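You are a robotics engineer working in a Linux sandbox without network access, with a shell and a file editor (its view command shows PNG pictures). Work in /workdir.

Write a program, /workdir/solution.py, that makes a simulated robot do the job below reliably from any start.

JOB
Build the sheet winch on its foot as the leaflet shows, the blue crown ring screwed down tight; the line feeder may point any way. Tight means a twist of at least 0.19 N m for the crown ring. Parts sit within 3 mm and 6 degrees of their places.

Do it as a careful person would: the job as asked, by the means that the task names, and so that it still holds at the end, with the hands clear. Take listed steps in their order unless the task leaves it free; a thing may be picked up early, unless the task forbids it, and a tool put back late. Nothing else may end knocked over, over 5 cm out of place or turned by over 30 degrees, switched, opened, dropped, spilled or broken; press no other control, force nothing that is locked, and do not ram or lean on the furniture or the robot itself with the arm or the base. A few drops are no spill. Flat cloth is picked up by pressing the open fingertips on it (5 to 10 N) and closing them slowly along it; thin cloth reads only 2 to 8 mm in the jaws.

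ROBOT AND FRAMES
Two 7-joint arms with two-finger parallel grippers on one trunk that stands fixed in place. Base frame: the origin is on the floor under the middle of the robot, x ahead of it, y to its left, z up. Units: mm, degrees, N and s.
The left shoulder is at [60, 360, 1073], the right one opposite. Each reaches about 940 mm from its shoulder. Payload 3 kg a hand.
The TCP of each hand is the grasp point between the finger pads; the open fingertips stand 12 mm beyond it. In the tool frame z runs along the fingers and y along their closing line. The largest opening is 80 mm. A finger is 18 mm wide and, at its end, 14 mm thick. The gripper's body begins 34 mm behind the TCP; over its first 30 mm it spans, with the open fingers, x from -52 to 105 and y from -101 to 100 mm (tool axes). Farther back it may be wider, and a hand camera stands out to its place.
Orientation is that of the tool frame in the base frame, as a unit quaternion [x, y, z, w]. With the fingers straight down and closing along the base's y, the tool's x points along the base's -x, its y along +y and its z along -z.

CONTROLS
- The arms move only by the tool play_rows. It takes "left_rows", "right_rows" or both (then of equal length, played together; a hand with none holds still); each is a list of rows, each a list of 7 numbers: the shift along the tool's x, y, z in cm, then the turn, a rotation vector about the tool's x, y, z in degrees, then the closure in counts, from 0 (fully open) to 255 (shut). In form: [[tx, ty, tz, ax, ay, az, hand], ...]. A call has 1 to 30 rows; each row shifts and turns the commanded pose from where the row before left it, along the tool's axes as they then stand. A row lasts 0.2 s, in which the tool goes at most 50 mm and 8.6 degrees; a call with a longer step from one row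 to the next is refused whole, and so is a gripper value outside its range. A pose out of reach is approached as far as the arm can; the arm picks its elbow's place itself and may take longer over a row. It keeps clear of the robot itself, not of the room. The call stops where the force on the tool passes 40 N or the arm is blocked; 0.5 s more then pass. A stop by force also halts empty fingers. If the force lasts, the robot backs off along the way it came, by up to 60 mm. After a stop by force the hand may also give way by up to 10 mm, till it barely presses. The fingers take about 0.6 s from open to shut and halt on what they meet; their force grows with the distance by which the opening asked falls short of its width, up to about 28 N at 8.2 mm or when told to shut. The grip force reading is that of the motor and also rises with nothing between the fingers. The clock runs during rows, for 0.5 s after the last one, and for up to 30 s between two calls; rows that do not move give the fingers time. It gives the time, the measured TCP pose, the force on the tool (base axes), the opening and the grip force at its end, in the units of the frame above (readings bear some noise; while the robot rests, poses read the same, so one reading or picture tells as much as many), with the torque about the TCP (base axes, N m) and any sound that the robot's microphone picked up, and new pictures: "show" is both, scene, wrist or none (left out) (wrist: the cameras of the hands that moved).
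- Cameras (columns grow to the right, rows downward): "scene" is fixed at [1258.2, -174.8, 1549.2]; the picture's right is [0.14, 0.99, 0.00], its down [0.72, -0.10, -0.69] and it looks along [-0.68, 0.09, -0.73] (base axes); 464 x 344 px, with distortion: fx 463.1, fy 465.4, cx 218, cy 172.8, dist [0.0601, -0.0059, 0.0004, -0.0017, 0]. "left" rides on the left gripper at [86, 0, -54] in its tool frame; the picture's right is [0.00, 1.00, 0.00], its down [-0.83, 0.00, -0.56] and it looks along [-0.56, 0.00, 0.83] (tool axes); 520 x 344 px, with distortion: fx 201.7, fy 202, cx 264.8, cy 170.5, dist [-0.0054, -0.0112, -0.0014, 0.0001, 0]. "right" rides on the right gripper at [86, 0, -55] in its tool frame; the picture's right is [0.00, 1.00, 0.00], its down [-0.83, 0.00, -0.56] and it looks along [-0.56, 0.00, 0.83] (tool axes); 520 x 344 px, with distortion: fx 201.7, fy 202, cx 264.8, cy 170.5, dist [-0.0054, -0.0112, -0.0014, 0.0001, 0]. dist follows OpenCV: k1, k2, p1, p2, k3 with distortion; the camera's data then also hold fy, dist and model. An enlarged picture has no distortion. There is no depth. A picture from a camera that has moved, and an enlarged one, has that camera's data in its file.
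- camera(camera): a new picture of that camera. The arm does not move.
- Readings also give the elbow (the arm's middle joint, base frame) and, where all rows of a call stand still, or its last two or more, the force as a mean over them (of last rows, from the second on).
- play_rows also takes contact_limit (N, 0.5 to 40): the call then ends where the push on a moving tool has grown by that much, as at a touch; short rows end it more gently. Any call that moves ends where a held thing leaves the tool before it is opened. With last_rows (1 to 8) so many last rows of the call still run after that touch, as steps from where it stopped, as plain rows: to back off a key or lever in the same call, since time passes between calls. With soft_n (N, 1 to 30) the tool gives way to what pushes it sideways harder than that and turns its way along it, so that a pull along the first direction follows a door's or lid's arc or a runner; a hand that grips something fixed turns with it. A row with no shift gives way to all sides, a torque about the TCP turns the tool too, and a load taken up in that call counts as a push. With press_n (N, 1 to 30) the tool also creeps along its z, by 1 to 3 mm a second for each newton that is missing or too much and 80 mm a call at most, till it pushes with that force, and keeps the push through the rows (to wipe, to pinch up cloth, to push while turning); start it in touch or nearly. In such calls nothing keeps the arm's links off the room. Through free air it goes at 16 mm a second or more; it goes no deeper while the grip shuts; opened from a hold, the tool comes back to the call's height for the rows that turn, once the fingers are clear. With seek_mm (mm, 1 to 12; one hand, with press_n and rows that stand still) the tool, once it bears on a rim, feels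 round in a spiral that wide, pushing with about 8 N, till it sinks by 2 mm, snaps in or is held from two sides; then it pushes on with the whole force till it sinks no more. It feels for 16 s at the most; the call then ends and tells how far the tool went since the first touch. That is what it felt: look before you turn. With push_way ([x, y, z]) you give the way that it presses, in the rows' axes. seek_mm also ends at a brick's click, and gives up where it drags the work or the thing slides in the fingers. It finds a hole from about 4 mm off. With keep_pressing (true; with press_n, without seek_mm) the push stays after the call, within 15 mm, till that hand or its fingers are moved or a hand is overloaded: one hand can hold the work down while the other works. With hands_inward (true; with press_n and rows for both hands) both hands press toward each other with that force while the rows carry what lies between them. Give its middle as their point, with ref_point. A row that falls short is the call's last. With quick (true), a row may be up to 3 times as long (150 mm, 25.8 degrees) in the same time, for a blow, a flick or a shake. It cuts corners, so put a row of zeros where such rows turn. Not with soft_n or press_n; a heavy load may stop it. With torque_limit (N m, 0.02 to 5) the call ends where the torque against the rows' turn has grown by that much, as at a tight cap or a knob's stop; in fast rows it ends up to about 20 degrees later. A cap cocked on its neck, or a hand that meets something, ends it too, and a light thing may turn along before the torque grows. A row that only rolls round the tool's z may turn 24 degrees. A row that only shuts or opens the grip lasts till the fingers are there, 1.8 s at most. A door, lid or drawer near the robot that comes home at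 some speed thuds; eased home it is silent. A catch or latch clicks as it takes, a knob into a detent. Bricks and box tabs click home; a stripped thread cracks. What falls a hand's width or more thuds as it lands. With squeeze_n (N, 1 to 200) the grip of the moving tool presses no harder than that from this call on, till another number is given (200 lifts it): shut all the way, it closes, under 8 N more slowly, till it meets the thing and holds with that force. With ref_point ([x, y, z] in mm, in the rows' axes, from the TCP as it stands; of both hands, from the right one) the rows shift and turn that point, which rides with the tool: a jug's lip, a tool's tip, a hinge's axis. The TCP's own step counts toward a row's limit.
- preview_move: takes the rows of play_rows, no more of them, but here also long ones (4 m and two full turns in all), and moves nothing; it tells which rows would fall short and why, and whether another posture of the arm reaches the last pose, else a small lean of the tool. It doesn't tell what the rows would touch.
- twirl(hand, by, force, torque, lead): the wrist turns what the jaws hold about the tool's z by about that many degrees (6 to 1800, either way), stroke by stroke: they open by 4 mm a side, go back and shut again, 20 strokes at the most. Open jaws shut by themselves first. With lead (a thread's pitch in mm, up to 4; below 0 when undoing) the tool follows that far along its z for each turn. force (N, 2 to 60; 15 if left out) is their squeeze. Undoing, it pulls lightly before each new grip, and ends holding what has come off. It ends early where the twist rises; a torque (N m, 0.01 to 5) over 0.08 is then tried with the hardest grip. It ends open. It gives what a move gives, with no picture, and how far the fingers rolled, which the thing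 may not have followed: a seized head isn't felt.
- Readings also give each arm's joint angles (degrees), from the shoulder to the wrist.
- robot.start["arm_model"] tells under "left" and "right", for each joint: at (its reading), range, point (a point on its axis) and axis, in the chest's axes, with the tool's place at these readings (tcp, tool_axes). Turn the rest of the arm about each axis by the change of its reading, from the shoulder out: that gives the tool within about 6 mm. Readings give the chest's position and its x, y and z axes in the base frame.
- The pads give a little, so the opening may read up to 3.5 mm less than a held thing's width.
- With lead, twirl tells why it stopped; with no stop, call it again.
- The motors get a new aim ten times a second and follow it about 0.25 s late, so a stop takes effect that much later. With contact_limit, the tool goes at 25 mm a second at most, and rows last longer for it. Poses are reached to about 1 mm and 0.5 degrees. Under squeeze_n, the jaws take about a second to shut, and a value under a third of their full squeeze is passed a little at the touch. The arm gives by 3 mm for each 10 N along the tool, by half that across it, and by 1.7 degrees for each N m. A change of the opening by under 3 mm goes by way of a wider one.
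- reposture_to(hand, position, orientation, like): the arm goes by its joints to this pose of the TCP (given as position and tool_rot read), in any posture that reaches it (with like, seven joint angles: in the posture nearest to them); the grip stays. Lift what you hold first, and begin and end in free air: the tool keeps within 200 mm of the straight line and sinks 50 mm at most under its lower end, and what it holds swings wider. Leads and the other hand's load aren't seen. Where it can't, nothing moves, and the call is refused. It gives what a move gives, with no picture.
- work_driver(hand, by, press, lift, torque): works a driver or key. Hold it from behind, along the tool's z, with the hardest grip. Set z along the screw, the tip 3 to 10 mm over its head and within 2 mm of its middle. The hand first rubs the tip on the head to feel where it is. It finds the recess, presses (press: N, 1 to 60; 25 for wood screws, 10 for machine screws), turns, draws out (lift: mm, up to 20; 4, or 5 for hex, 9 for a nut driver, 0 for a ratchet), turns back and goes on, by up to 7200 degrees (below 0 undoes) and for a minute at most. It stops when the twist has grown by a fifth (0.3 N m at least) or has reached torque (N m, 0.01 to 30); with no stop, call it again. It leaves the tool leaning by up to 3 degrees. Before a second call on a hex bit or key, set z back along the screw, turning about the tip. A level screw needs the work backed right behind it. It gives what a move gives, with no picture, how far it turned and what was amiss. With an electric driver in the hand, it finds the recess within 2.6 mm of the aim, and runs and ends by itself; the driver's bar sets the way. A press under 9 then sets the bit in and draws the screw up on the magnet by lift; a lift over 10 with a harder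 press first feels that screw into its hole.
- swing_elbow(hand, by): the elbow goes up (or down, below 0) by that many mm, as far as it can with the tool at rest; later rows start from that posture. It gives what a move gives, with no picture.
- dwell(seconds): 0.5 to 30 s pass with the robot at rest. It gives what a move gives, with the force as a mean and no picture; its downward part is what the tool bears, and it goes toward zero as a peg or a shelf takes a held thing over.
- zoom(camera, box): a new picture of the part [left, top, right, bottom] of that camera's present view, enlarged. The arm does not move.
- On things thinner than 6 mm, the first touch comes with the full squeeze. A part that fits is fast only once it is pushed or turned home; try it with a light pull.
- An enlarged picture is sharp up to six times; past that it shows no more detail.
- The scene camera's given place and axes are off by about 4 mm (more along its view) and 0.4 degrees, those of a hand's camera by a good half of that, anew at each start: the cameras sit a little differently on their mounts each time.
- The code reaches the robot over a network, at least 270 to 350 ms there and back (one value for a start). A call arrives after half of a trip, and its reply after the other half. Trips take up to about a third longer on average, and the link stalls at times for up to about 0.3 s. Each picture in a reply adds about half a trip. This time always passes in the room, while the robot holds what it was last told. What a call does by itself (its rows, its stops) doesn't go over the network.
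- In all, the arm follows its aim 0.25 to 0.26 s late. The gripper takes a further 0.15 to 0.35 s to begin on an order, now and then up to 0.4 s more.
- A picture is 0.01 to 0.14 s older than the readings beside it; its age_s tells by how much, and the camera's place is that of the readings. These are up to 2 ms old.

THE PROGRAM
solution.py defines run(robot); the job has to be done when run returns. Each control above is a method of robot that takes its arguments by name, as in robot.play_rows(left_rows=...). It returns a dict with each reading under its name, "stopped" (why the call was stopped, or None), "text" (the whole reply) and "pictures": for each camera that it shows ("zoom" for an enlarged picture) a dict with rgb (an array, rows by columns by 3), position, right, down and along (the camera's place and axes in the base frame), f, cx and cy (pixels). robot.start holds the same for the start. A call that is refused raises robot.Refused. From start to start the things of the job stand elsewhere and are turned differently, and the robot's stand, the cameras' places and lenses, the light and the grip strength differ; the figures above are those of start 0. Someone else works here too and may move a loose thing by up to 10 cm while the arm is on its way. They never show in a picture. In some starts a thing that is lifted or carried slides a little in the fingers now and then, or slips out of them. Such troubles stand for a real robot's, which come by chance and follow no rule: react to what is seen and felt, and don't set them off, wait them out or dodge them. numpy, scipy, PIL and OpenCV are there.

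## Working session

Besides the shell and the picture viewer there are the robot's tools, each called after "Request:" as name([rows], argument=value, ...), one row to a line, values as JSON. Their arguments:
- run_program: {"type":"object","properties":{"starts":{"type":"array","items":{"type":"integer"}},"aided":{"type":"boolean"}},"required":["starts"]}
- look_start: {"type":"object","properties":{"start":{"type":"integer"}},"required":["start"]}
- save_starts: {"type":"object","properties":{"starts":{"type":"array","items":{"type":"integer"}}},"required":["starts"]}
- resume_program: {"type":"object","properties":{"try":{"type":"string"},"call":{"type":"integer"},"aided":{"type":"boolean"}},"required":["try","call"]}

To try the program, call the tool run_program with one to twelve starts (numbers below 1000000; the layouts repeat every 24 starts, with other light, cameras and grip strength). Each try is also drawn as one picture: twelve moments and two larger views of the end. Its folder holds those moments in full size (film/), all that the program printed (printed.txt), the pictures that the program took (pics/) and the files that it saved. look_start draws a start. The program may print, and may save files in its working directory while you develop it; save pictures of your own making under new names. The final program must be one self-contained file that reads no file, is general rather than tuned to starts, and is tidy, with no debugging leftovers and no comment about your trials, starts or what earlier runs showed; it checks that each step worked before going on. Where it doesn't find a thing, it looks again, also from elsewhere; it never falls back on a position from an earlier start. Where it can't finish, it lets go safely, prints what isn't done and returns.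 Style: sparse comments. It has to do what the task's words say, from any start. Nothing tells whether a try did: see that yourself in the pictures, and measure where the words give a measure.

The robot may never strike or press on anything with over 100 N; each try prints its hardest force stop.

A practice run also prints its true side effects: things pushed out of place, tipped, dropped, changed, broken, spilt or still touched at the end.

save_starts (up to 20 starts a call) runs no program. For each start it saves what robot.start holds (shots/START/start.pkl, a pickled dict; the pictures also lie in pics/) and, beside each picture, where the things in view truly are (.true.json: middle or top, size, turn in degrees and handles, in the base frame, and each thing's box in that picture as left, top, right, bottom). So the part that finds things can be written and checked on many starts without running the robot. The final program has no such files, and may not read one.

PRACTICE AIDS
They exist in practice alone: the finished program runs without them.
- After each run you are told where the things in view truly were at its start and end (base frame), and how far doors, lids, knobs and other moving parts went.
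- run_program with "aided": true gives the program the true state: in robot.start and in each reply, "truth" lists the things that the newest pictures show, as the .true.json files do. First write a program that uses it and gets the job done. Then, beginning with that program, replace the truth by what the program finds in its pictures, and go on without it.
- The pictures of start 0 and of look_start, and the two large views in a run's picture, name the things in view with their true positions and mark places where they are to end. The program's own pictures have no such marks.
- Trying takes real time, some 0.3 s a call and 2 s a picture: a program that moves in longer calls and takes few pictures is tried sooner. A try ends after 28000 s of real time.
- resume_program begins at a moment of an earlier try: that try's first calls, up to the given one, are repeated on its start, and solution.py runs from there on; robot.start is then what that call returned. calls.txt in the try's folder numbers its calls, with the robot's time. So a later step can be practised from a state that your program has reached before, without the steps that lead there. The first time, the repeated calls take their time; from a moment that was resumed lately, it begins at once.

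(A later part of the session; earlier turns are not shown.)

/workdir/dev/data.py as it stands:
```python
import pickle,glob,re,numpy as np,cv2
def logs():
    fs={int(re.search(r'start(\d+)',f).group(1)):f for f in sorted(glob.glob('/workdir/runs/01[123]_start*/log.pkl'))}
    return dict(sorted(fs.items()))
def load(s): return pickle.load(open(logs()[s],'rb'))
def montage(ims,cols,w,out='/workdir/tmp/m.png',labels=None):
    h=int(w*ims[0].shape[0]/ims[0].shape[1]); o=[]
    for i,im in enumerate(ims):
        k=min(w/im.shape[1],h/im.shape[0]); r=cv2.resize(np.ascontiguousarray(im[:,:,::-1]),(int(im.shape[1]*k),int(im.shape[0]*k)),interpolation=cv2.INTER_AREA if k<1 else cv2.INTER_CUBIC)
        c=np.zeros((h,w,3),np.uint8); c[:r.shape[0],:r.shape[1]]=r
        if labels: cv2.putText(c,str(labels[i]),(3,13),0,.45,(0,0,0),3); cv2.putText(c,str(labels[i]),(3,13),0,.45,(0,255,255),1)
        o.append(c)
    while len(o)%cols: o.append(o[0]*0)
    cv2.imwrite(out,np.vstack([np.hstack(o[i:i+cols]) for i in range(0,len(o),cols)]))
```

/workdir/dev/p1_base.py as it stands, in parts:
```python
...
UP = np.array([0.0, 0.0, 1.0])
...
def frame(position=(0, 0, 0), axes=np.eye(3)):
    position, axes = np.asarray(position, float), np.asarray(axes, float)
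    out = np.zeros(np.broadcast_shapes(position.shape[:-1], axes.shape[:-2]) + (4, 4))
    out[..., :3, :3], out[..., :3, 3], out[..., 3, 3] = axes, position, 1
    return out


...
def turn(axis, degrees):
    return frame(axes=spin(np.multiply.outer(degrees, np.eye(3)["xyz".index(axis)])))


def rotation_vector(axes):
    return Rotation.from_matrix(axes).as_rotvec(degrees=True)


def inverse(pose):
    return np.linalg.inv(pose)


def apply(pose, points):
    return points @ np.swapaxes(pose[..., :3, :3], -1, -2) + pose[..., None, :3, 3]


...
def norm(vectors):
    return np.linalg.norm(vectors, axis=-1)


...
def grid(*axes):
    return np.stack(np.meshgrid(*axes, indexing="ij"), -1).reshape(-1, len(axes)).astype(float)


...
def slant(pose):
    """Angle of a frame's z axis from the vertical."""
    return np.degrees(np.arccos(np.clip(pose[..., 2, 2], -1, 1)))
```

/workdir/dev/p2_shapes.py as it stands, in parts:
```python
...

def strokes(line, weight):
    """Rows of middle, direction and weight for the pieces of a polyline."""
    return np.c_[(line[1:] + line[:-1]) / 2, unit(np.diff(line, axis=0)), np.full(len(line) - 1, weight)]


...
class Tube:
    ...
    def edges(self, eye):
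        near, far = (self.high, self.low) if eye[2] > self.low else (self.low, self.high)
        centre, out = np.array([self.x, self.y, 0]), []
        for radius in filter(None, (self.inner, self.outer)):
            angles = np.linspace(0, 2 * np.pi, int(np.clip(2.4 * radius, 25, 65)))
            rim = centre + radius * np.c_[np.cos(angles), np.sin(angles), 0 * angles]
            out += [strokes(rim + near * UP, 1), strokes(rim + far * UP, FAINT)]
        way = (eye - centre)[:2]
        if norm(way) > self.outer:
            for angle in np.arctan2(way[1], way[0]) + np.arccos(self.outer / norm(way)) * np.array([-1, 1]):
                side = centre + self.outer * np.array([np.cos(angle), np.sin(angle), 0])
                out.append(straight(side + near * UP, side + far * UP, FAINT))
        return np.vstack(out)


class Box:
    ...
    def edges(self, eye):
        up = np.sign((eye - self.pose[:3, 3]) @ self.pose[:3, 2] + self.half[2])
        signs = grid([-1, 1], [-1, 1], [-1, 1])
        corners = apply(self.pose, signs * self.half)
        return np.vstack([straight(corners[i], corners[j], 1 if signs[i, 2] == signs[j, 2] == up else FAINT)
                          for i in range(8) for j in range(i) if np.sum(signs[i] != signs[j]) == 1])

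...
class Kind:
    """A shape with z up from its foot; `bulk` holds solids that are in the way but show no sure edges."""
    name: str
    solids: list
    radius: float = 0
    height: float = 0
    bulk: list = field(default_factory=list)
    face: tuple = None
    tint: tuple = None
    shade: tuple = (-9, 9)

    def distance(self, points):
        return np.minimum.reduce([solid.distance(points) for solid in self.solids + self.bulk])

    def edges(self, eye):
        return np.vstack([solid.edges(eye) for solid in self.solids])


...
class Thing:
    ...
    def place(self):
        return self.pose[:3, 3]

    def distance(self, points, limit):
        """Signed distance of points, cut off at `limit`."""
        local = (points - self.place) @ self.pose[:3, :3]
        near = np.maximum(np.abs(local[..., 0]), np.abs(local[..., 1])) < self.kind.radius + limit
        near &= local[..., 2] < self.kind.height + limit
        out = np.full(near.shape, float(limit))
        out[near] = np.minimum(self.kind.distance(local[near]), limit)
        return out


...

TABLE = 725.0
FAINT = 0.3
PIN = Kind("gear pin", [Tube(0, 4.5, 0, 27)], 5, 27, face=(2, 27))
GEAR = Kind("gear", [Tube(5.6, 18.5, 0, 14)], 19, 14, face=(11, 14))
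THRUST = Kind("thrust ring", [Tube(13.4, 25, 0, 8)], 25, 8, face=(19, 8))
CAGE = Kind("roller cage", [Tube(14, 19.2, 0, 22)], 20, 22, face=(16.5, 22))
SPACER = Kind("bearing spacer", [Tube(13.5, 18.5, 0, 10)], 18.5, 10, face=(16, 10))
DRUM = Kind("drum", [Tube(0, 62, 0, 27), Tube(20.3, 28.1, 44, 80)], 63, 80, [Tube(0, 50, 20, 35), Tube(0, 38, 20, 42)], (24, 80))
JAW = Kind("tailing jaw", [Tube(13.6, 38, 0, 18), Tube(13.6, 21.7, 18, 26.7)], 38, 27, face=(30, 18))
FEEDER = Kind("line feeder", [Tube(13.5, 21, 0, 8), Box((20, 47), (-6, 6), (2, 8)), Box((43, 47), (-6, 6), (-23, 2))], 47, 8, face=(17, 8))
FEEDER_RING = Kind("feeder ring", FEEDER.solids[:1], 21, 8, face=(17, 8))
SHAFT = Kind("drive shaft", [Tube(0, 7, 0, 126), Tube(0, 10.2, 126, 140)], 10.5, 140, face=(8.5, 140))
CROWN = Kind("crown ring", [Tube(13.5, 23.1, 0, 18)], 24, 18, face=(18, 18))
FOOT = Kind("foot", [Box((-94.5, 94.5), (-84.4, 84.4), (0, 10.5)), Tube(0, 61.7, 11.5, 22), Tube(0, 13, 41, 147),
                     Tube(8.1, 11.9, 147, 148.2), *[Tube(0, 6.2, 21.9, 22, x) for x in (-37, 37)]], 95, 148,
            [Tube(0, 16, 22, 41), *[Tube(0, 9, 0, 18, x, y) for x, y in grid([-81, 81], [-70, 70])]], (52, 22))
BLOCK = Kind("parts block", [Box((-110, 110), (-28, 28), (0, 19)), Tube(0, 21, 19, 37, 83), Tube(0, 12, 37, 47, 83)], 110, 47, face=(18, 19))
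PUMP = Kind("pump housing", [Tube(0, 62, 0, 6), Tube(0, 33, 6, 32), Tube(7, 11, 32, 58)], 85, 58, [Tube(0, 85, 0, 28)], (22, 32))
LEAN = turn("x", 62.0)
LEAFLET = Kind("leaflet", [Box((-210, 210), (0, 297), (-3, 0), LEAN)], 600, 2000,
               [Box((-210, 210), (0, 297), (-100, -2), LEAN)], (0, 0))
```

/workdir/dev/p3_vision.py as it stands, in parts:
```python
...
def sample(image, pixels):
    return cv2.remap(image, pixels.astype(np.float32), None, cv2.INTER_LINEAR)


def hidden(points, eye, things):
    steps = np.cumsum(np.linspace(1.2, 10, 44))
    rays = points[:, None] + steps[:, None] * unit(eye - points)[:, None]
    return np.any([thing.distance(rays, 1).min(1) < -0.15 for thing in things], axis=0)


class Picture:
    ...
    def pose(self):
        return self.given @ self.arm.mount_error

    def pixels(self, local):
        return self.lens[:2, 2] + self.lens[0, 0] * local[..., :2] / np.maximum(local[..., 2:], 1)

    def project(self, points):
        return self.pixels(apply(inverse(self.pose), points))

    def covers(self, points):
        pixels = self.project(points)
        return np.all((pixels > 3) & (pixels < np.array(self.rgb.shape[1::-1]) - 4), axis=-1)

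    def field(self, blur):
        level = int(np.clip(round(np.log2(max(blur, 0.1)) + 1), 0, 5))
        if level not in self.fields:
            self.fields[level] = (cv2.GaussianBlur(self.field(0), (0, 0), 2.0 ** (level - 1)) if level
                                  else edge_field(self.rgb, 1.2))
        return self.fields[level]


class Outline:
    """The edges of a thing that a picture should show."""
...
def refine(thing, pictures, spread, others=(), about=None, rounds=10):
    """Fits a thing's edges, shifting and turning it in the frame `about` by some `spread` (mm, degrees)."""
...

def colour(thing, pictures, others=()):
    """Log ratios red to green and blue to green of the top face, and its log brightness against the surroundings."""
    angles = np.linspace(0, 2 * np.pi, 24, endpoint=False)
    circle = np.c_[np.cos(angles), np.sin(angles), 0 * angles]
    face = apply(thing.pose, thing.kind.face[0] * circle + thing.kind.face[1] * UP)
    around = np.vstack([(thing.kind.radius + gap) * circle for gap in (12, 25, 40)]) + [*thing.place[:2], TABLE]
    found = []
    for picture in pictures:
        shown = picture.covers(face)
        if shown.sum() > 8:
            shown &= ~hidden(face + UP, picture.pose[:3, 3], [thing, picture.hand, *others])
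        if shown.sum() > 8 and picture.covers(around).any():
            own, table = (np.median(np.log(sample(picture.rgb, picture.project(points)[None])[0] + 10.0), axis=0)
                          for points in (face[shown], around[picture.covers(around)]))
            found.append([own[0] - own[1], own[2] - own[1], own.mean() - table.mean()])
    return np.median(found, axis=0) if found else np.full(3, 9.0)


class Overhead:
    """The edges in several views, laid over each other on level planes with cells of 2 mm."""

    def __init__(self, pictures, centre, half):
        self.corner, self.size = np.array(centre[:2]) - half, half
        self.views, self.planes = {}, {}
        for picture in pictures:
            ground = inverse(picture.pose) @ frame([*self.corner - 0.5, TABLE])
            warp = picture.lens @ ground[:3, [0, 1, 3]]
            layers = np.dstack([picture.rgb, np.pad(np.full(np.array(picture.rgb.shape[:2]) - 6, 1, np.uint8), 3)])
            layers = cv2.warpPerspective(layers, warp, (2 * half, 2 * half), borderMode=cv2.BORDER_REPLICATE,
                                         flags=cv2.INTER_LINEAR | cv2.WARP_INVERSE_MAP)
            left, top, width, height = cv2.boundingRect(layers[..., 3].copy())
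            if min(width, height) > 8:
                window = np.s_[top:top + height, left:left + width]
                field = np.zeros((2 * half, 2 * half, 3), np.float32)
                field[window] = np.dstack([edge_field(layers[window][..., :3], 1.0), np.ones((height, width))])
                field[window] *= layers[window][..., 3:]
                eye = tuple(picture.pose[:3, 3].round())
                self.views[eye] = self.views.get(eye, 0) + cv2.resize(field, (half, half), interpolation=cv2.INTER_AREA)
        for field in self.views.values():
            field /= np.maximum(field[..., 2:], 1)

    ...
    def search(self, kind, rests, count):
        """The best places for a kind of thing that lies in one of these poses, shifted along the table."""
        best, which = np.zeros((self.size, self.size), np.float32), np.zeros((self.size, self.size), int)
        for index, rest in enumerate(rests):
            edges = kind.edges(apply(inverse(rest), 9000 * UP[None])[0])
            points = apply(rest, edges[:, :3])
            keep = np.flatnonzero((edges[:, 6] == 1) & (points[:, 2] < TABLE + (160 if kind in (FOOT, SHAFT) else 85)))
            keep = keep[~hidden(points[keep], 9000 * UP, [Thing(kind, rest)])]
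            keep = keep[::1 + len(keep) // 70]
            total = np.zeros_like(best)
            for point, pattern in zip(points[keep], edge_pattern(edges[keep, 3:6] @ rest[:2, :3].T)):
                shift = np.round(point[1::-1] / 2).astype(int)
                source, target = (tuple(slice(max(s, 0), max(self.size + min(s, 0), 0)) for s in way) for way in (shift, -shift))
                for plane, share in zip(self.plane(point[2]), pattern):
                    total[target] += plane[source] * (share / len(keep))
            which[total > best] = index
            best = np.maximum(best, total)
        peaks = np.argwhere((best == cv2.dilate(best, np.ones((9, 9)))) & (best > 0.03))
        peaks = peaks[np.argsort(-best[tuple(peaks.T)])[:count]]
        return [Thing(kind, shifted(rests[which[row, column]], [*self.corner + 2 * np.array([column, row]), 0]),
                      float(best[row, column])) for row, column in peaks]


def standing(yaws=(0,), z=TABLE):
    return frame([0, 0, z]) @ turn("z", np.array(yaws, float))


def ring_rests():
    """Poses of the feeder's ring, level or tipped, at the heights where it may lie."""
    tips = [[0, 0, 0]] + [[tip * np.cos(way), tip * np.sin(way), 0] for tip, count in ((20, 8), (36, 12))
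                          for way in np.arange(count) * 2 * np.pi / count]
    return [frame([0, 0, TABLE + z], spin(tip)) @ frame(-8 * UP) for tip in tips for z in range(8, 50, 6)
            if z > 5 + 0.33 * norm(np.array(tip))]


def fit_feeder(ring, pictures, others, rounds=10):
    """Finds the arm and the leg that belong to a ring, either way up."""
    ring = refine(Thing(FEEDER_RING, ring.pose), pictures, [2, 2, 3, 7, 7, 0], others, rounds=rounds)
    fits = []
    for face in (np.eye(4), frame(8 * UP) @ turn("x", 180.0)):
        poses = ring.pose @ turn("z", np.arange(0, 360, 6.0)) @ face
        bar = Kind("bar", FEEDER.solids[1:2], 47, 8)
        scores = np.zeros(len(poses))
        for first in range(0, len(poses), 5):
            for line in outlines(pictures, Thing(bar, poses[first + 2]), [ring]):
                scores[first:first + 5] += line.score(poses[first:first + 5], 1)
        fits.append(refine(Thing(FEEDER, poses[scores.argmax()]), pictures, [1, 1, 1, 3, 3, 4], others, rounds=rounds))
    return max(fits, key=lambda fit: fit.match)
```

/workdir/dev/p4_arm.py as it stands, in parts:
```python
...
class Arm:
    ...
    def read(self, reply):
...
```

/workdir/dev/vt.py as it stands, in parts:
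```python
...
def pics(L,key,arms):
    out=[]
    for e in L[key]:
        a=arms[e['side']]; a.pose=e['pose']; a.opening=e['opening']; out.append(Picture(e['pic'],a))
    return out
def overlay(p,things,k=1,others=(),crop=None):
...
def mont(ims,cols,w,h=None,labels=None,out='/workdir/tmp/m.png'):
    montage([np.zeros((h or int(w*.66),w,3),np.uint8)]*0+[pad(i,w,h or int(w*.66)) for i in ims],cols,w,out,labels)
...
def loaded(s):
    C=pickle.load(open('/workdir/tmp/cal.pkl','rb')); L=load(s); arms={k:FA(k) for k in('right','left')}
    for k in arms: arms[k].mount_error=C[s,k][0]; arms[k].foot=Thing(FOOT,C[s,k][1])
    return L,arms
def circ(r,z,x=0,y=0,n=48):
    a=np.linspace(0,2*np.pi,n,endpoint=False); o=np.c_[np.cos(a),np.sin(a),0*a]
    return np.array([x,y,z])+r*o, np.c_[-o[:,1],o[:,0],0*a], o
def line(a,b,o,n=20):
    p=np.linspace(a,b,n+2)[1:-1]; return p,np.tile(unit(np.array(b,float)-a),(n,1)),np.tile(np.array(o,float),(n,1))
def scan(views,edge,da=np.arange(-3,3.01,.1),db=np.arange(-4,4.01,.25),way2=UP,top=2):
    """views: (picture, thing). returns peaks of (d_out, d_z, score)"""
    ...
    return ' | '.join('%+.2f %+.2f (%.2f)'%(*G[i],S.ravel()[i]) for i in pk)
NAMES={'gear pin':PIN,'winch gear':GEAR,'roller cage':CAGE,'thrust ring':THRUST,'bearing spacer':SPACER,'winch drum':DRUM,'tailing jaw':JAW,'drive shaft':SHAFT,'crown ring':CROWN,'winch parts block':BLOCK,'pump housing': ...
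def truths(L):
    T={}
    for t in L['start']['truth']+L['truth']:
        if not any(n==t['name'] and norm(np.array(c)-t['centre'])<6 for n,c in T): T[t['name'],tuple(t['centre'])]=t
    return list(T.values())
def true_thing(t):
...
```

View /workdir/tmp/m.png

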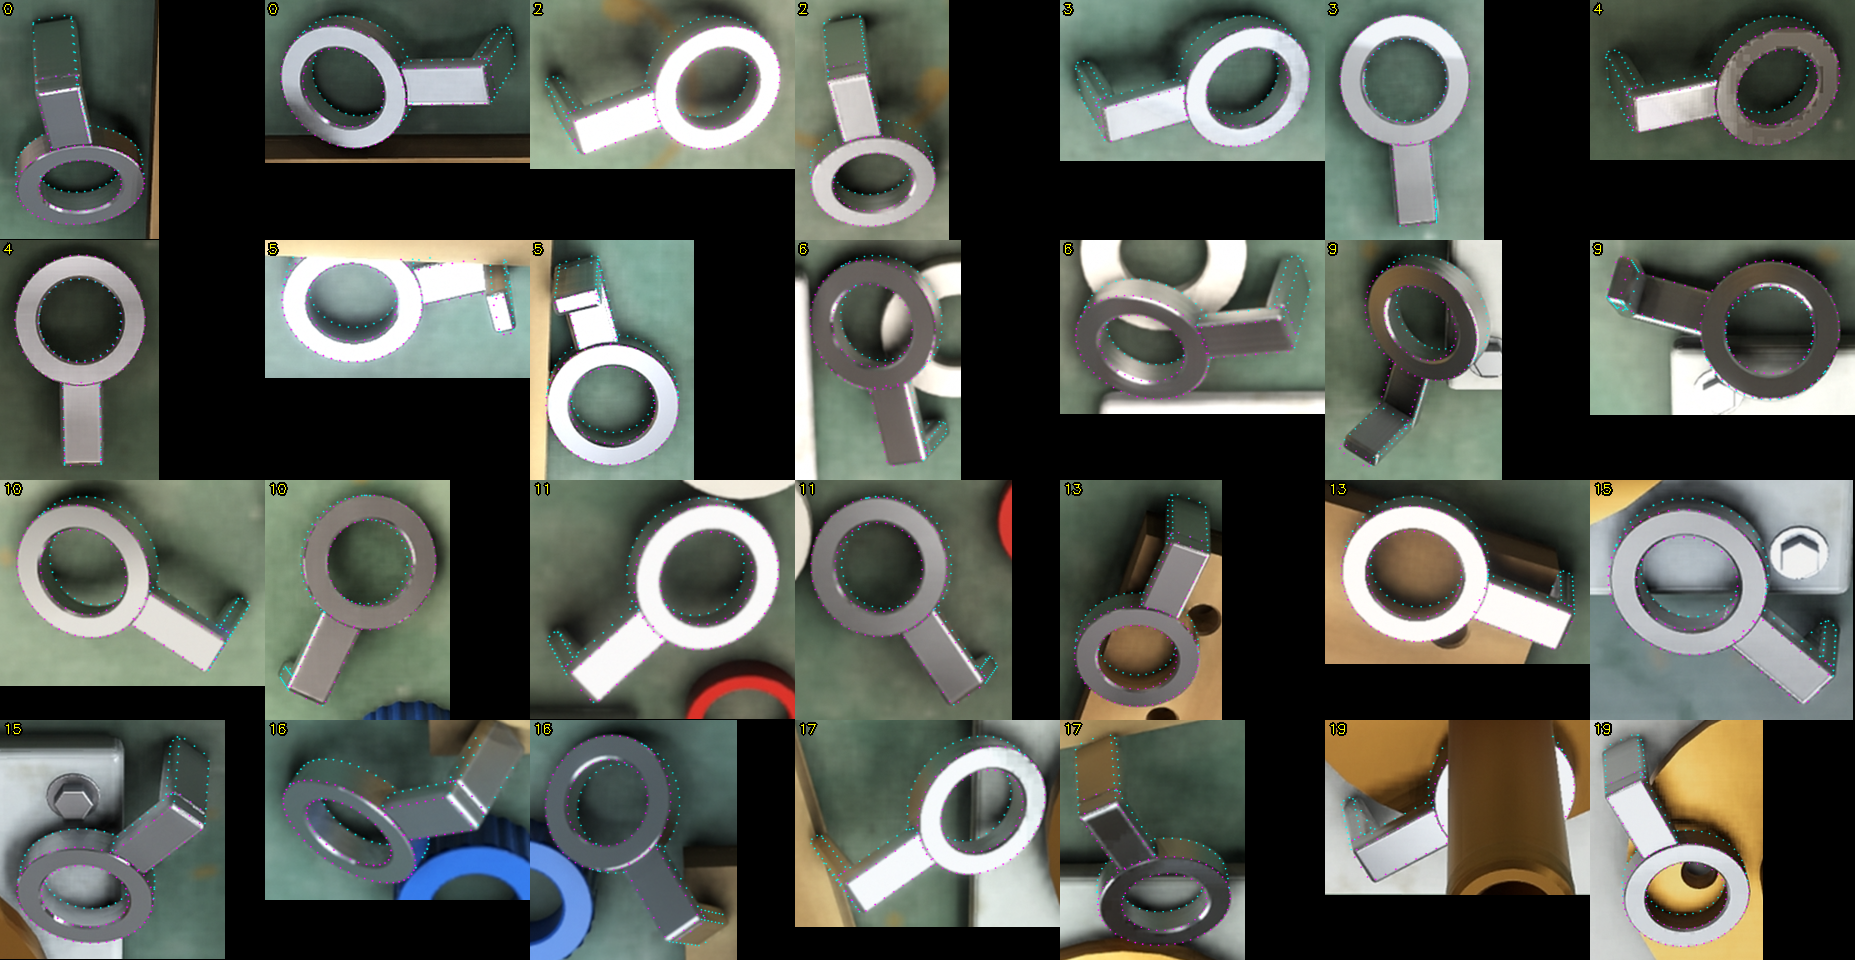

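```bash
cd /workdir; cat > dev/t13.py <<'E'
exec(open('/workdir/dev/vt.py').read())
F=pickle.load(open('/workdir/tmp/feed.pkl','rb')); V=[]; W=[]; ims=[];lab=[]; VL=[]; VB=[]
for s in logs():
    L,arms=loaded(s); (V if F[s][2,2]>0 else W).extend((p,Thing(FEEDER,F[s])) for p in pics(L,'feeder',arms))
    P=pics(L,'survey',arms); T=truths(L)
    tl=[t for t in T if t['name']=='leaflet']; tb=[t for t in T if 'block' in t['name']][0]
    if tl:
        b=Thing(LEAFLET,frame([*tl[0]['centre'][:2],TABLE])@turn('z',tl[0]['yaw'])@frame([0,-96,0])); b=refine(b,P,[2,2,0,0,0,.5],about=b.pose); VL+=[(p,b) for p in P]
        if s in(13,): ims+=[overlay(p,[b]) for p in sorted(P,key=lambda p:-Outline(p,b).weight)[:3]]
    VB+=[(p,true_thing(tb)) for p in pics(L,'calib',arms)+P]
print('outer top',scan(V,circ(21,8),top=1),'inner',scan(V,circ(13.5,8),top=1),'outer low',scan(V,circ(21,0),da=np.array([0,.01]),top=3),'inner low',scan(V,circ(13.5,0),da=np.array([0,.01]),top=3))
print('arm',scan(V,line([22,6,8],[47,6,8],[0,1,0]),top=1),scan(V,line([22,-6,8],[47,-6,8],[0,-1,0]),top=1),'end',scan(V,line([47,-6,8],[47,6,8],[1,0,0])),'leg end',scan(V,line([47,-6,-23],[47,6,-23],[1,0,0]),da=np.array([0,.01])))
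print('flipped arm',scan(W,line([22,6,2],[43,6,2],[0,1,0]),top=1),scan(W,line([22,-6,2],[43,-6,2],[0,-1,0]),top=1),'leg',scan(W,line([47,-6,-23],[47,6,-23],[1,0,0])),scan(W,line([43,-6,-23],[43,6,-23],[-1,0,0])))
BLOCK.solids=BLOCK.solids[:1]
for x in (74,77,80):
  for r,z in((21,37),(12,47)): print('peg',x,r,scan(VB,circ(r,z,x),da=np.arange(-4,4,.25),db=np.arange(-8,8,.5)))
n=LEAN[:3,2]; u=LEAN[:3,1]
for a in(40,140,240): print('leaf',a,scan(VL,line([210,0,0]+u*(a-40),[210,0,0]+u*(a+40),[1,0,0]),way2=n,db=np.arange(-12,12,.5),top=1))
c=sorted(VB,key=lambda v:-Outline(*v).weight*Outline(*v).scale); ims+=[overlay(p,[t]) for p,t in c[:3]]
mont(ims,3,520)
E
python dev/t13.py
```

```text
outer top -0.10 +0.25 (0.62) inner +0.10 -0.25 (0.58) outer low +0.01 +0.25 (0.41) | +0.00 +4.00 (0.17) | +0.00 -4.00 (0.14) inner low +0.01 +0.25 (0.47) | +0.01 -2.75 (0.24)
arm +0.20 +0.00 (0.63) +0.30 -0.25 (0.65) end -0.20 -0.25 (0.59) | -1.00 +1.50 (0.43) leg end +0.01 +2.00 (0.41) | +0.00 +0.00 (0.36)
flipped arm +0.00 +1.25 (0.52) +1.50 +0.25 (0.60) leg -0.50 +1.75 (0.68) | -2.50 +0.00 (0.13) +1.80 +2.75 (0.50) | +1.50 +1.25 (0.46)
peg 74 21 +1.00 +0.50 (0.24) | -3.00 +2.50 (0.23)
peg 74 12 +2.00 -1.50 (0.22) | +3.75 -4.50 (0.22)
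peg 77 21 +2.00 -2.00 (0.18) | -4.00 +2.00 (0.18)
peg 77 12 +3.75 -8.00 (0.18) | +2.25 -5.50 (0.18)
peg 80 21 +3.75 -4.50 (0.14) | -1.00 +2.50 (0.13)
peg 80 12 -0.25 -7.00 (0.10) | +3.50 -8.00 (0.09)
leaf 40 +0.20 +2.00 (0.63)
leaf 140 +0.00 -1.00 (0.65)
leaf 240 +0.30 -2.50 (0.60)
```

```bash
cd /workdir; cat > dev/t13.py <<'E'
exec(open('/workdir/dev/vt.py').read())
VB=[]
for s in logs():
    L,arms=loaded(s); T=truths(L); tb=[t for t in T if 'block' in t['name']][0]
    VB+=[(p,true_thing(tb)) for p in pics(L,'calib',arms)+pics(L,'survey',arms)]
BLOCK.solids=BLOCK.solids[:1]
for x in (68,70,71,72):
  print(x,[scan(VB,circ(r,z,x),da=np.arange(-4,4,.25),db=np.arange(-8,8,.5),top=1) for r,z in((21,37),(12,47))])
print([scan(VB,circ(5.5,19,x),way2=[1,0,0],db=np.arange(-8,8,.25),top=1) for x in (-80,-40)])
E
python dev/t13.py
```

```text
68 ['-1.00 +5.50 (0.30)', '+1.75 +2.50 (0.26)']
70 ['-0.25 +3.50 (0.42)', '-1.00 -1.00 (0.35)']
71 ['+0.00 +3.00 (0.41)', '-0.75 -1.00 (0.34)']
72 ['+0.25 +2.50 (0.34)', '-0.50 -1.50 (0.28)']
['+0.10 -4.50 (0.36)', '+0.20 +0.25 (0.35)']
```

```bash
cd /workdir; python - <<'E'
s=open('dev/p2_shapes.py').read()
a=s.index('TABLE = 725.0')
s=s[:a]+'''TABLE = 725.0
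FAINT = 0.3
GREY, ANY, ORANGE = [(-0.13, 0.12), (-0.14, 0.13)], [(-9, 9)], [(0.05, 0.55), (-1.1, -0.25)]
PIN = Kind("gear pin", [Tube(0, 4.5, 0, 27)], 5, 27, circle(2, 27), GREY + ANY)
GEAR = Kind("gear", [Tube(5.6, 18.5, 0, 14)], 19, 14, circle(11, 14), ORANGE + ANY)
THRUST = Kind("thrust ring", [Tube(13.4, 25, 0, 8)], 25, 8, circle(19, 8), GREY + [(0.15, 9)])
CAGE = Kind("roller cage", [Tube(14, 19.2, 0, 22)], 20, 22, circle(16.5, 22), GREY + [(-9, 0.1)])
SPACER = Kind("bearing spacer", [Tube(13.5, 18.5, 0, 10)], 18.5, 10, circle(16, 10), [(0.5, 9)] + ANY + ANY)
DRUM = Kind("drum", [Tube(0, 62, 0, 27), Tube(20.3, 28.1, 44, 80)], 63, 80, circle(24, 80), GREY + ANY,
            [Tube(0, 50, 20, 35), Tube(0, 38, 20, 42)])
JAW = Kind("tailing jaw", [Tube(13.6, 38, 0, 18), Tube(13.6, 21.7, 18, 26.7)], 38, 27, circle(30, 18), GREY + [(-9, 0)])
FEEDER = Kind("line feeder", [Tube(13.5, 21, 0, 8), Box((20, 46.8), (-6.2, 6.2), (3, 8)),
                              Box((41.5, 46.8), (-6.2, 6.2), (-22, 3))], 47, 8, circle(17, 8), GREY + ANY)
FEEDER_RING = Kind("feeder ring", FEEDER.solids[:1], 21, 8, FEEDER.face, FEEDER.colours)
SHAFT = Kind("drive shaft", [Tube(0, 7, 0, 126), Tube(0, 10.2, 126, 140)], 10.5, 140, circle(8.5, 140), GREY + ANY)
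CROWN = Kind("crown ring", [Tube(13.5, 23.1, 0, 18)], 24, 18, circle(18, 18), [(-9, -0.2), (0.1, 9)] + ANY)
FOOT = Kind("foot", [Box((-94.5, 94.5), (-84.4, 84.4), (0, 10.5)), Tube(0, 61.7, 11.5, 22), Tube(0, 13, 41, 147),
                     Tube(8.1, 11.9, 147, 148.2), *[Tube(0, 6.2, 21.9, 22, x) for x in (-37, 37)]],
            95, 148, circle(52, 22), ORANGE + ANY,
            [Tube(0, 16, 22, 41), *[Tube(0, 9, 0, 18, x, y) for x, y in grid([-81, 81], [-70, 70])]])
BLOCK = Kind("parts block", [Box((-110, 110), (-28, 28), (0, 19)), Tube(0, 20.8, 19, 40.5, 70.5), Tube(0, 11, 40.5, 46.5, 70.5),
                             *[Tube(0, 5.6, 18.9, 19, x) for x in (-85, -40)]], 110, 47, circle(20, 19, -15), ORANGE + ANY)
PUMP = Kind("pump housing", [Tube(0, 62, 0, 6), Tube(0, 33, 6, 32), Tube(7, 11, 32, 58)], 85, 58, circle(48, 6), GREY + ANY,
            [Tube(0, 80, 0, 28)])
LEAN = frame([0, -2, 1]) @ turn("x", 60.6)
LEAFLET = Kind("leaflet", [Box((-210, 210), (0, 300), (-3, 0), LEAN)], 900, 1500, apply(LEAN, circle(70, 0, 0, 100)),
               [(-0.05, 0.15), (-0.3, 0)] + ANY,
               [Box((-210, 800), (0, 300), (-100, -2), LEAN), Box((-900, 900), (240, 500), (0, 1500))])
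'''
s=s.replace('''    bulk: list = field(default_factory=list)
    face: tuple = None
    tint: tuple = None
    shade: tuple = (-9, 9)
''','''    face: np.ndarray = None
    colours: list = None
    bulk: list = field(default_factory=list)
''').replace('''    """A shape with z up from its foot; `bulk` holds solids that are in the way but show no sure edges."""''','''    """A shape, with z up from its underside.

    `colours` bounds the log ratios red/green, blue/green and own/surrounding brightness at the points `face`.
    `bulk` holds solids that are in the way but show no sure edges.
    """''')
s=s.replace('''def strokes(''','''def circle(radius, z, x=0, y=0, count=25):
    angles = np.linspace(0, 2 * np.pi, count)
    return np.c_[x + radius * np.cos(angles), y + radius * np.sin(angles), np.full(count, z)]


def strokes(''',1)
s=s.replace('''            angles = np.linspace(0, 2 * np.pi, int(np.clip(2.4 * radius, 25, 65)))
            rim = centre + radius * np.c_[np.cos(angles), np.sin(angles), 0 * angles]
''','''            rim = circle(radius, 0, self.x, self.y, int(np.clip(2.4 * radius, 25, 65)))
''')
s=s.replace('''    def distance(self, points, limit):
        """Signed''','''    def rim(self):
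        """Points on all its edges."""
        return apply(self.pose, self.kind.edges(9000 * UP)[:, :3])

    def distance(self, points, limit):
        """Signed''')
open('dev/p2_shapes.py','w').write(s)

s=open('dev/p3_vision.py').read()
a=s.index('def colour('); b=s.index('class Overhead')
s=s[:a]+'''def off_colour(thing, pictures, others=()):
    """How far the colour of a thing's face lies outside the bounds of its kind."""
    face = apply(thing.pose, thing.kind.face)
    around = np.vstack([circle(min(thing.kind.radius, 90) + gap, TABLE, *thing.place[:2]) for gap in (12, 25, 40)])
    found = []
    for picture in pictures:
        shown = picture.covers(face)
        if shown.sum() > 8:
            shown &= ~hidden(face + UP, picture.pose[:3, 3], [picture.hand, *others])
        if shown.sum() > 8:
            own, table = (np.median(np.log(sample(picture.rgb, picture.project(points)[None])[0] + 10.0), axis=0)
                          for points in (face[shown], around))
            found.append([own[0] - own[1], own[2] - own[1], (own - table).mean()])
    if not found:
        return 1.0
    colour = np.median(found, axis=0)
    return float(np.abs(colour - np.clip(colour, *np.transpose(thing.kind.colours))) @ [1, 1, 0.4])


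def clashes(thing, others):
    """Whether a thing would take up the room of another."""
    rim = thing.rim()
    return any(norm((thing.place - other.place)[:2]) < 11 or np.mean(other.distance(rim, 1) < -1.5) > 0.1
               for other in others)


'''+s[b:]
s=s.replace("return cv2.remap(image, pixels.astype(np.float32), None, cv2.INTER_LINEAR)","return cv2.remap(image, pixels.astype(np.float32), None, cv2.INTER_LINEAR, borderMode=cv2.BORDER_REFLECT)")
s=s.replace("(160 if kind in (FOOT, SHAFT) else 85)","150")
s=s.replace('''

def standing(''','''
    def find(self, kind, rests, count, others, plausible):
        """Up to `count` things of a kind, the surest first."""
        fits = []
        for guess in self.search(FEEDER_RING if kind is FEEDER else kind, rests, 80):
            if plausible(guess) and not clashes(guess, others) and off_colour(guess, self.pictures, others) < 0.12:
                fits.append(fit_feeder(guess, self.pictures, others, 6) if kind is FEEDER else
                            refine(guess, self.pictures, [2, 2, 0, 0, 0, float(kind.radius > 90)], others, rounds=6))
            if len(fits) == count + 3:
                break
        found = []
        for fit in sorted(fits, key=lambda fit: off_colour(fit, self.pictures, others) - fit.match):
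            if len(found) < count and fit.match > 0.22 and not clashes(fit, found):
                found.append(fit)
        return found


def standing(''')
s=s.replace("        self.corner, self.size = np.array(centre[:2]) - half, half","        self.pictures, self.corner, self.size = pictures, np.array(centre[:2]) - half, half")
s=s.replace('''    return max(fits, key=lambda fit: fit.match)
''','''    return max(fits, key=lambda fit: fit.match - 0.01 * min(abs(hover_gap(fit, others)), 10))


def hover_gap(feeder, others):
    """Gap between the feeder's outer end and what lies under it."""
    end = apply(feeder.pose, grid([42, 46], [-6, 6], [-22, 8]))
    return min(end[:, 2].min() - TABLE, *(other.distance(end, 30).min() for other in others))
''')
open('dev/p3_vision.py','w').write(s)
E
cat > dev/t14.py <<'E'
exec(open('/workdir/dev/vt.py').read())
W={}
for s in list(logs())[int(sys.argv[1])::2]:
    L,arms=loaded(s); P=pics(L,'survey',arms); t0=time.time(); T=truths(L)
    m={k:a.mount_error for k,a in arms.items()}
    for a in arms.values(): a.mount_error=np.eye(4)
    f=Overhead(P,(650,0),520).find(FOOT,standing(np.arange(0,180,3)),1,[],lambda t:True)[0]
    for k,a in arms.items(): a.mount_error=m[k]
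    foot=arms['right'].foot; fy=rotation_vector(foot.pose[:3,:3])[2]; out=['%d foot %.1f(%.2f)'%(s,norm(f.place-foot.place),f.match)]
    O=Overhead(P,(650,0),520); known=[foot]
    for k,n in((LEAFLET,1),(BLOCK,1),(DRUM,1),(PUMP,1),(JAW,1),(CROWN,1),(SPACER,1),(THRUST,1),(GEAR,2),(FEEDER,1),(CAGE,2),(PIN,2)):
        rests=standing(fy+grid([0,180],np.arange(-9,9.1,1.5)).sum(1)) if k is LEAFLET else standing(np.arange(0,360,3)) if k is BLOCK else ring_rests() if k is FEEDER else standing()
        pl=(lambda x:-400<apply(inverse(x.pose),foot.place[None])[0,1]<-100) if k is LEAFLET else lambda x:norm(x.place-foot.place)<450
        fs=O.find(k,rests,n+(k in(PIN,CAGE)),known,pl); extra=fs[n:]; fs=fs[:n]; known+=fs
        tr=[t for t in T if NAMES.get(t['name'],LEAFLET) is k]; c={LEAFLET:[0,96,0],FEEDER:[13,0,-7.5]}.get(k,[0,0,0])
        out.append(k.name.split()[-1][:4]+' '+','.join('%.0f(%.2f)'%(min([norm(apply(x.pose,np.array([c]))[0,:2]-t['centre'][:2]) for t in tr]+[999]),x.match) for x in fs+extra)+(' t%d'%slant(fs[0].pose) if k is FEEDER and fs else ''))
    print(' '.join(out),'%.0fs'%(time.time()-t0))
E
(python dev/t14.py 0 > tmp/o1 2>&1 & python dev/t14.py 1 > tmp/o2 2>&1; wait); cat tmp/o1 tmp/o2
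```

```text
0 foot 0.7(0.49) leaf 4(0.62) bloc 2(0.51) drum 2(0.51) hous 999(0.24) jaw 1(0.55) ring 1(0.60) spac 2(0.64) ring 1(0.58) gear 2(0.55),2(0.47) feed 3(0.49) t19 cage 3(0.38),4(0.37) pin 2(0.56),2(0.48),167(0.33) 49s
3 foot 0.5(0.41) leaf 3(0.78) bloc 1(0.55) drum 0(0.62) hous  jaw 1(0.59) ring 1(0.51) spac 0(0.69) ring 1(0.75) gear 0(0.50),1(0.46) feed 0(0.61) t19 cage 1(0.56),0(0.55) pin 0(0.62),0(0.43),319(0.25) 44s
5 foot 3.4(0.41) leaf 5(0.68) bloc 0(0.54) drum 1(0.58) hous 11(0.33) jaw 1(0.58) ring 1(0.62) spac 0(0.61) ring 1(0.68) gear 1(0.48),0(0.44) feed 1(0.46) t178 cage 1(0.47),1(0.43) pin 118(0.78),193(0.74),1(0.50) 45s
9 foot 0.7(0.33) leaf 3(0.70) bloc 1(0.53) drum 1(0.55) hous  jaw 0(0.57) ring 1(0.63) spac 1(0.55) ring 2(0.62) gear 1(0.55),1(0.49) feed 0(0.44) t149 cage 2(0.58),3(0.39) pin 1(0.45),1(0.42),191(0.28) 45s
11 foot 2.7(0.35) leaf 3(0.57) bloc 1(0.49) drum 1(0.61) hous  jaw 0(0.56) ring 1(0.70) spac 1(0.60) ring 1(0.71) gear 1(0.50),0(0.50) feed 0(0.58) t19 cage 1(0.68),0(0.54) pin 1(0.57),1(0.53),379(0.30) 43s
15 foot 2.5(0.44) leaf 4(0.67) bloc 2(0.50) drum 2(0.48) hous 10(0.28) jaw 2(0.60) ring 2(0.59) spac 2(0.58) ring 1(0.63) gear 1(0.44),1(0.39) feed 2(0.54) t6 cage 1(0.49),0(0.39) pin 170(0.78),1(0.68),2(0.55) 45s
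17 foot 0.9(0.32) leaf 3(0.76) bloc 1(0.59) drum 0(0.64) hous  jaw 1(0.61) ring 1(0.66) spac 1(0.61) ring 0(0.74) gear 1(0.55),1(0.55) feed 1(0.45) t22 cage 1(0.45),2(0.44) pin 1(0.61),1(0.38),210(0.27) 44s
2 foot 0.9(0.41) leaf 3(0.67) bloc 0(0.51) drum 0(0.56) hous  jaw 0(0.58) ring 0(0.66) spac 1(0.61) ring 0(0.77) gear 1(0.57),1(0.56) feed 1(0.56) t20 cage 1(0.59),1(0.54) pin 0(0.46),0(0.44),263(0.29) 46s
4 foot 4.0(0.32) leaf 4(0.70) bloc 1(0.42) drum 0(0.50) hous  jaw 1(0.56) ring 1(0.64) spac 1(0.63) ring 1(0.70) gear 1(0.56),1(0.55) feed 1(0.50) t18 cage 1(0.61),1(0.56) pin 1(0.57),1(0.53),153(0.30) 43s
6 foot 0.5(0.42) leaf 2(0.74) bloc 1(0.56) drum 1(0.48) hous  jaw 1(0.54) ring 1(0.65) spac 1(0.66) ring 1(0.36) gear 1(0.47),1(0.44) feed 2(0.36) t23 cage 1(0.56),1(0.50) pin 1(0.54),285(0.55),2(0.38) 42s
10 foot 0.6(0.44) leaf 259(0.29) bloc 2(0.54) drum 1(0.56) hous 10(0.32) jaw 1(0.51) ring 1(0.63) spac 1(0.58) ring 0(0.69) gear 1(0.46),2(0.45) feed 0(0.38) t21 cage 0(0.56),0(0.45) pin 256(0.82),205(0.75),1(0.51) 45s
13 foot 1.8(0.35) leaf 4(0.72) bloc 2(0.52) drum 1(0.56) hous  jaw 1(0.56) ring 1(0.66) spac 0(0.61) ring 0(0.71) gear 1(0.58),1(0.53) feed 1(0.59) t4 cage 1(0.57),1(0.55) pin 1(0.53),2(0.42),230(0.28) 44s
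16 foot 1.9(0.46) leaf 5(0.71) bloc 1(0.49) drum 1(0.56) hous 11(0.22) jaw 0(0.59) ring 0(0.68) spac 1(0.59) ring 1(0.68) gear 1(0.59),1(0.56) feed 0(0.51) t34 cage 1(0.52),2(0.46) pin 1(0.54),1(0.52),254(0.57) 46s
19 foot 2.6(0.38) leaf 3(0.71) bloc 0(0.64) drum 1(0.52) hous 9(0.25) jaw 1(0.54) ring 2(0.61) spac 1(0.66) ring 1(0.60) gear 0(0.60),0(0.57) feed 0(0.54) t10 cage 1(0.62),1(0.51) pin 0(0.63),0(0.58),663(0.31) 44s
```

```bash
cd /workdir; cat > dev/t15.py <<'E'
exec(open('/workdir/dev/vt.py').read())
V=[];ims=[]
PUMP.solids=[Tube(0,62.5,0,8),*[Tube(0,4,7.9,8,50*np.cos(a),50*np.sin(a)) for a in []]]
for s in (0,5,6,10,13,15,16,19):
    L,arms=loaded(s); P=pics(L,'survey',arms); O=Overhead(P,(650,0),520); foot=arms['right'].foot
    T=truths(L); known=[foot]+[true_thing(t) for t in T if t['name']=='winch drum']
    f=O.find(PUMP,standing(),1,known,lambda t:True)
    print(s,[(x.place,round(x.match,2)) for x in f])
    if f:
        v=[(p,f[0]) for p in P if Outline(p,f[0]).weight>20]; V+=v
    if s==10:
        tl=[t for t in T if t['name']=='leaflet'][0]; print(tl)
        b=Thing(LEAFLET,frame([*tl['centre'][:2],TABLE])@turn('z',tl['yaw'])@frame([0,-96,0])); ims+=[overlay(p,[b]) for p in sorted(P,key=lambda p:-Outline(p,b).weight)[:4]]
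        print(refine(b,P,[2,2,0,0,0,1]).match,off_colour(b,P,[foot]))
        fy=90; print([(x.place,round(x.match,2)) for x in O.search(LEAFLET,standing(fy+grid([0,180],np.arange(-9,9.1,1.5)).sum(1)),300) if norm(x.place-b.place)<30])
for r,z in((62.5,8),(33,32),(11,58),(7,58)): print(r,z,scan(V,circ(r,z),da=np.arange(-5,5,.25),db=np.arange(-16,20,1.),top=2))
mont(ims,4,440)
E
python dev/t15.py
```

```text
0 []
5 []
6 []
10 []Traceback (most recent call last):
  File "/workdir/dev/t15.py", line 12, in <module>
    tl=[t for t in T if t['name']=='leaflet'][0]; print(tl)
       ~~~~~~~~~~~~~~~~~~~~~~~~~~~~~~~~~~~~~~^^^
IndexError: list index out of range
```

View /workdir/tmp/m.png

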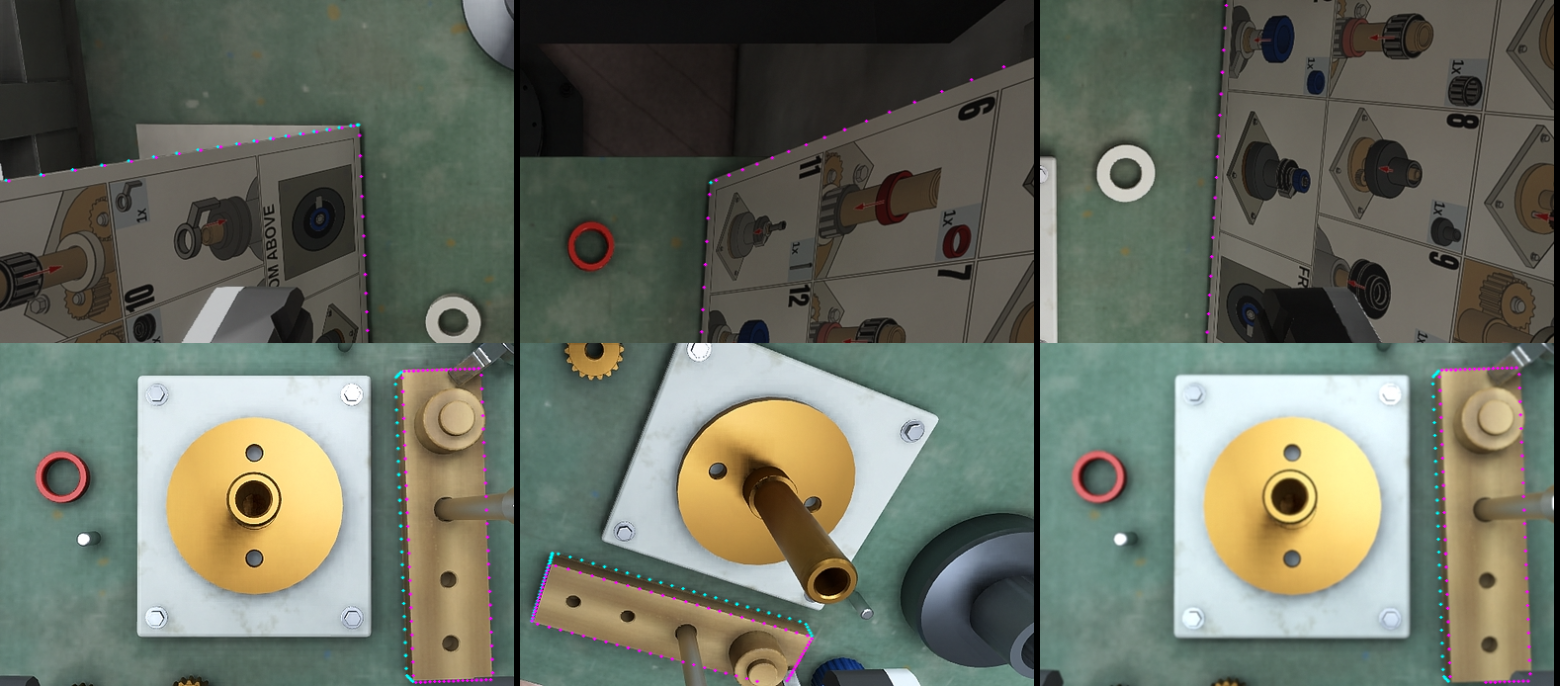

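```bash
cd /workdir; cat > dev/t15.py <<'E'
exec(open('/workdir/dev/vt.py').read())
V=[];ims=[]
for s in (5,6,10,15,16,19):
    L,arms=loaded(s); P=pics(L,'survey',arms); foot=arms['right'].foot
    t=true_thing([t for t in truths(L) if 'pump' in t['name']][0]); t.pose=t.pose@frame([0,11,0])
    V+=[(p,t) for p in P if Outline(p,t).weight>30]
    if s==10:
        O=Overhead(P,(650,0),520)
        c=O.search(LEAFLET,standing(90+grid([0,180],np.arange(-9,9.1,1.5)).sum(1)),80); print([(x.place[:2].tolist(),round(x.match,2),round(off_colour(x,P),2)) for x in c if x.place[0]>850][:6])
        ims+=[p.rgb for p in P if p.covers(np.array([[960,50,725.]]))[0]][:2]
PUMP.solids=PUMP.solids[:1]; PUMP.bulk=[]
for r,z in((62.5,8),(33,32),(11,58),(7,58)): print(r,z,scan(V,circ(r,z),da=np.arange(-6,6,.25),db=np.arange(-16,24,1.),top=2))
ims+=[overlay(p,[t]) for p,t in V[:2]]
mont(ims,4,440)
E
python dev/t15.py && echo ok
```

```text
[([978.0, 24.0], 0.24, 1.0), ([976.0, 52.0], 0.19, 1.0), ([976.0, 66.0], 0.19, 1.0), ([980.0, -22.0], 0.18, 1.0), ([972.0, 116.0], 0.17, 0.0), ([974.0, 96.0], 0.17, 1.0)]
62.5 8 +0.50 -2.00 (0.29) | -1.25 -5.00 (0.27)
33 32 +2.50 -10.00 (0.21) | +4.25 -16.00 (0.20)
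11 58 -5.50 -2.00 (0.33) | -3.00 -5.00 (0.32)
7 58 -1.50 -2.00 (0.33) | +1.00 -5.00 (0.32)
ok
```

```bash
cd /workdir; cat > dev/t15.py <<'E'
exec(open('/workdir/dev/vt.py').read())
V=[];ims=[]
PUMP.solids=[Tube(0,62,0,5),Tube(7,10,20,56)]; PUMP.bulk=[]
for s in (5,6,10,15,16,19):
    L,arms=loaded(s); P=pics(L,'survey',arms); foot=arms['right'].foot
    t0=true_thing([t for t in truths(L) if 'pump' in t['name']][0]); t=Thing(PUMP,t0.pose@frame([0,9,0])); t=refine(t,P,[4,4,0,0,0,0]); print((inverse(t0.pose)@t.pose)[:2,3],round(t.match,2))
    V+=[(p,t) for p in P if Outline(p,t).weight>30]
PUMP.solids=PUMP.solids[:1]
for r,z in((62,5),(33,26),(11,56),(7,56)): print(r,z,scan(V,circ(r,z),da=np.arange(-6,6,.25),db=np.arange(-16,24,1.),top=2))
E
python dev/t15.py && echo ok
```

```text
[1.02 8.18] 0.41
[0.28 9.5 ] 0.44
[2.1  7.81] 0.38
[3.22 7.54] 0.34
[1.24 7.73] 0.4
[0.63 7.42] 0.39
62 5 -0.50 +0.00 (0.59) | +3.50 -6.00 (0.26)
33 26 +1.00 -5.00 (0.35) | +3.25 -16.00 (0.23)
11 56 -3.25 -1.00 (0.61) | -1.00 -5.00 (0.39)
7 56 +0.75 -1.00 (0.61) | +3.00 -5.00 (0.39)
ok
```

```bash
cd /workdir; python - <<'E'
s=open('dev/p2_shapes.py').read()
s=s.replace("[Tube(0, 62, 0, 6), Tube(0, 33, 6, 32), Tube(7, 11, 32, 58)], 85, 58, circle(48, 6)","[Tube(0, 61.5, 0, 5), Tube(0, 34, 5, 21), Tube(7.7, 10.5, 21, 55.5)], 85, 56, circle(42, 5)").replace("[Tube(0, 80, 0, 28)]","[Tube(0, 80, 0, 4), *[Tube(0, 12, 0, 24, x, y) for x, y in circle(72, 0)[:, :2]]]").replace("[Tube(0, 80, 0, 4), *[Tube(0, 12, 0, 24, x, y) for x, y in circle(72, 0)[:, :2]]]","[Tube(70, 84, 0, 22)]")
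s=s.replace("apply(LEAN, circle(70, 0, 0, 100))","apply(LEAN, grid(np.arange(-195, 200, 15), [20, 45], [0]))")
s=s.replace('''        out[near] = np.minimum(self.kind.distance(local[near]), limit)
''','''        if near.any():
            out[near] = np.minimum(self.kind.distance(local[near]), limit)
''')
open('dev/p2_shapes.py','w').write(s)
E
sed -i 's/\[int(sys.argv\[1\])::2\]/[int(sys.argv[1])::int(sys.argv[2])]/' dev/t14.py; python -m cProfile -s tottime dev/t14.py 4 20 | head -24 | cut -c1-220
```

```text
5 foot 3.4(0.41) leaf 5(0.68) bloc 0(0.54) drum 1(0.58) hous 8(0.49) jaw 1(0.58) ring 1(0.62) spac 0(0.61) ring 1(0.68) gear 1(0.48),0(0.44) feed 1(0.46) t178 cage 1(0.47),1(0.43) pin 118(0.78),193(0.74),1(0.50) 49s
         7049586 function calls (7033905 primitive calls) in 49.634 seconds

   Ordered by: internal time

   ncalls  tottime  percall  cumtime  percall filename:lineno(function)
       13   16.063    1.236   21.346    1.642 p3_vision:208(search)
    49784    2.465    0.000    3.391    0.000 _index_tricks_impl.py:344(__getitem__)
   251413    1.837    0.000    1.837    0.000 {method 'reduce' of 'numpy.ufunc' objects}
    10928    1.781    0.000    4.843    0.000 p2_shapes:111(distance)
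    39738    1.653    0.000    2.763    0.000 function_base.py:26(linspace)
    15762    1.602    0.000    1.602    0.000 p3_vision:46(pixels)
    29732    1.333    0.000    1.510    0.000 p1_base:44(apply)
    89241    1.100    0.000    1.916    0.000 _linalg.py:2623(norm)
    41468    0.770    0.000    6.099    0.000 p2_shapes:15(strokes)
     5500    0.745    0.000    1.645    0.000 p2_shapes:58(distance)
       32    0.744    0.023    0.744    0.023 {warpPerspective}
    41468    0.686    0.000    0.782    0.000 _function_base_impl.py:1391(diff)
     2286    0.656    0.000   10.211    0.004 p2_shapes:61(edges)
     6325    0.607    0.000    1.047    0.000 p2_shapes:33(distance)
     1748    0.590    0.000    5.425    0.003 p3_vision:27(hidden)
    18623    0.540    0.000    1.093    0.000 _linalg.py:557(inv)
    45978    0.481    0.000    1.638    0.000 p1_base:56(unit)
     3192    0.449    0.000    4.411    0.001 p2_shapes:38(edges)
```

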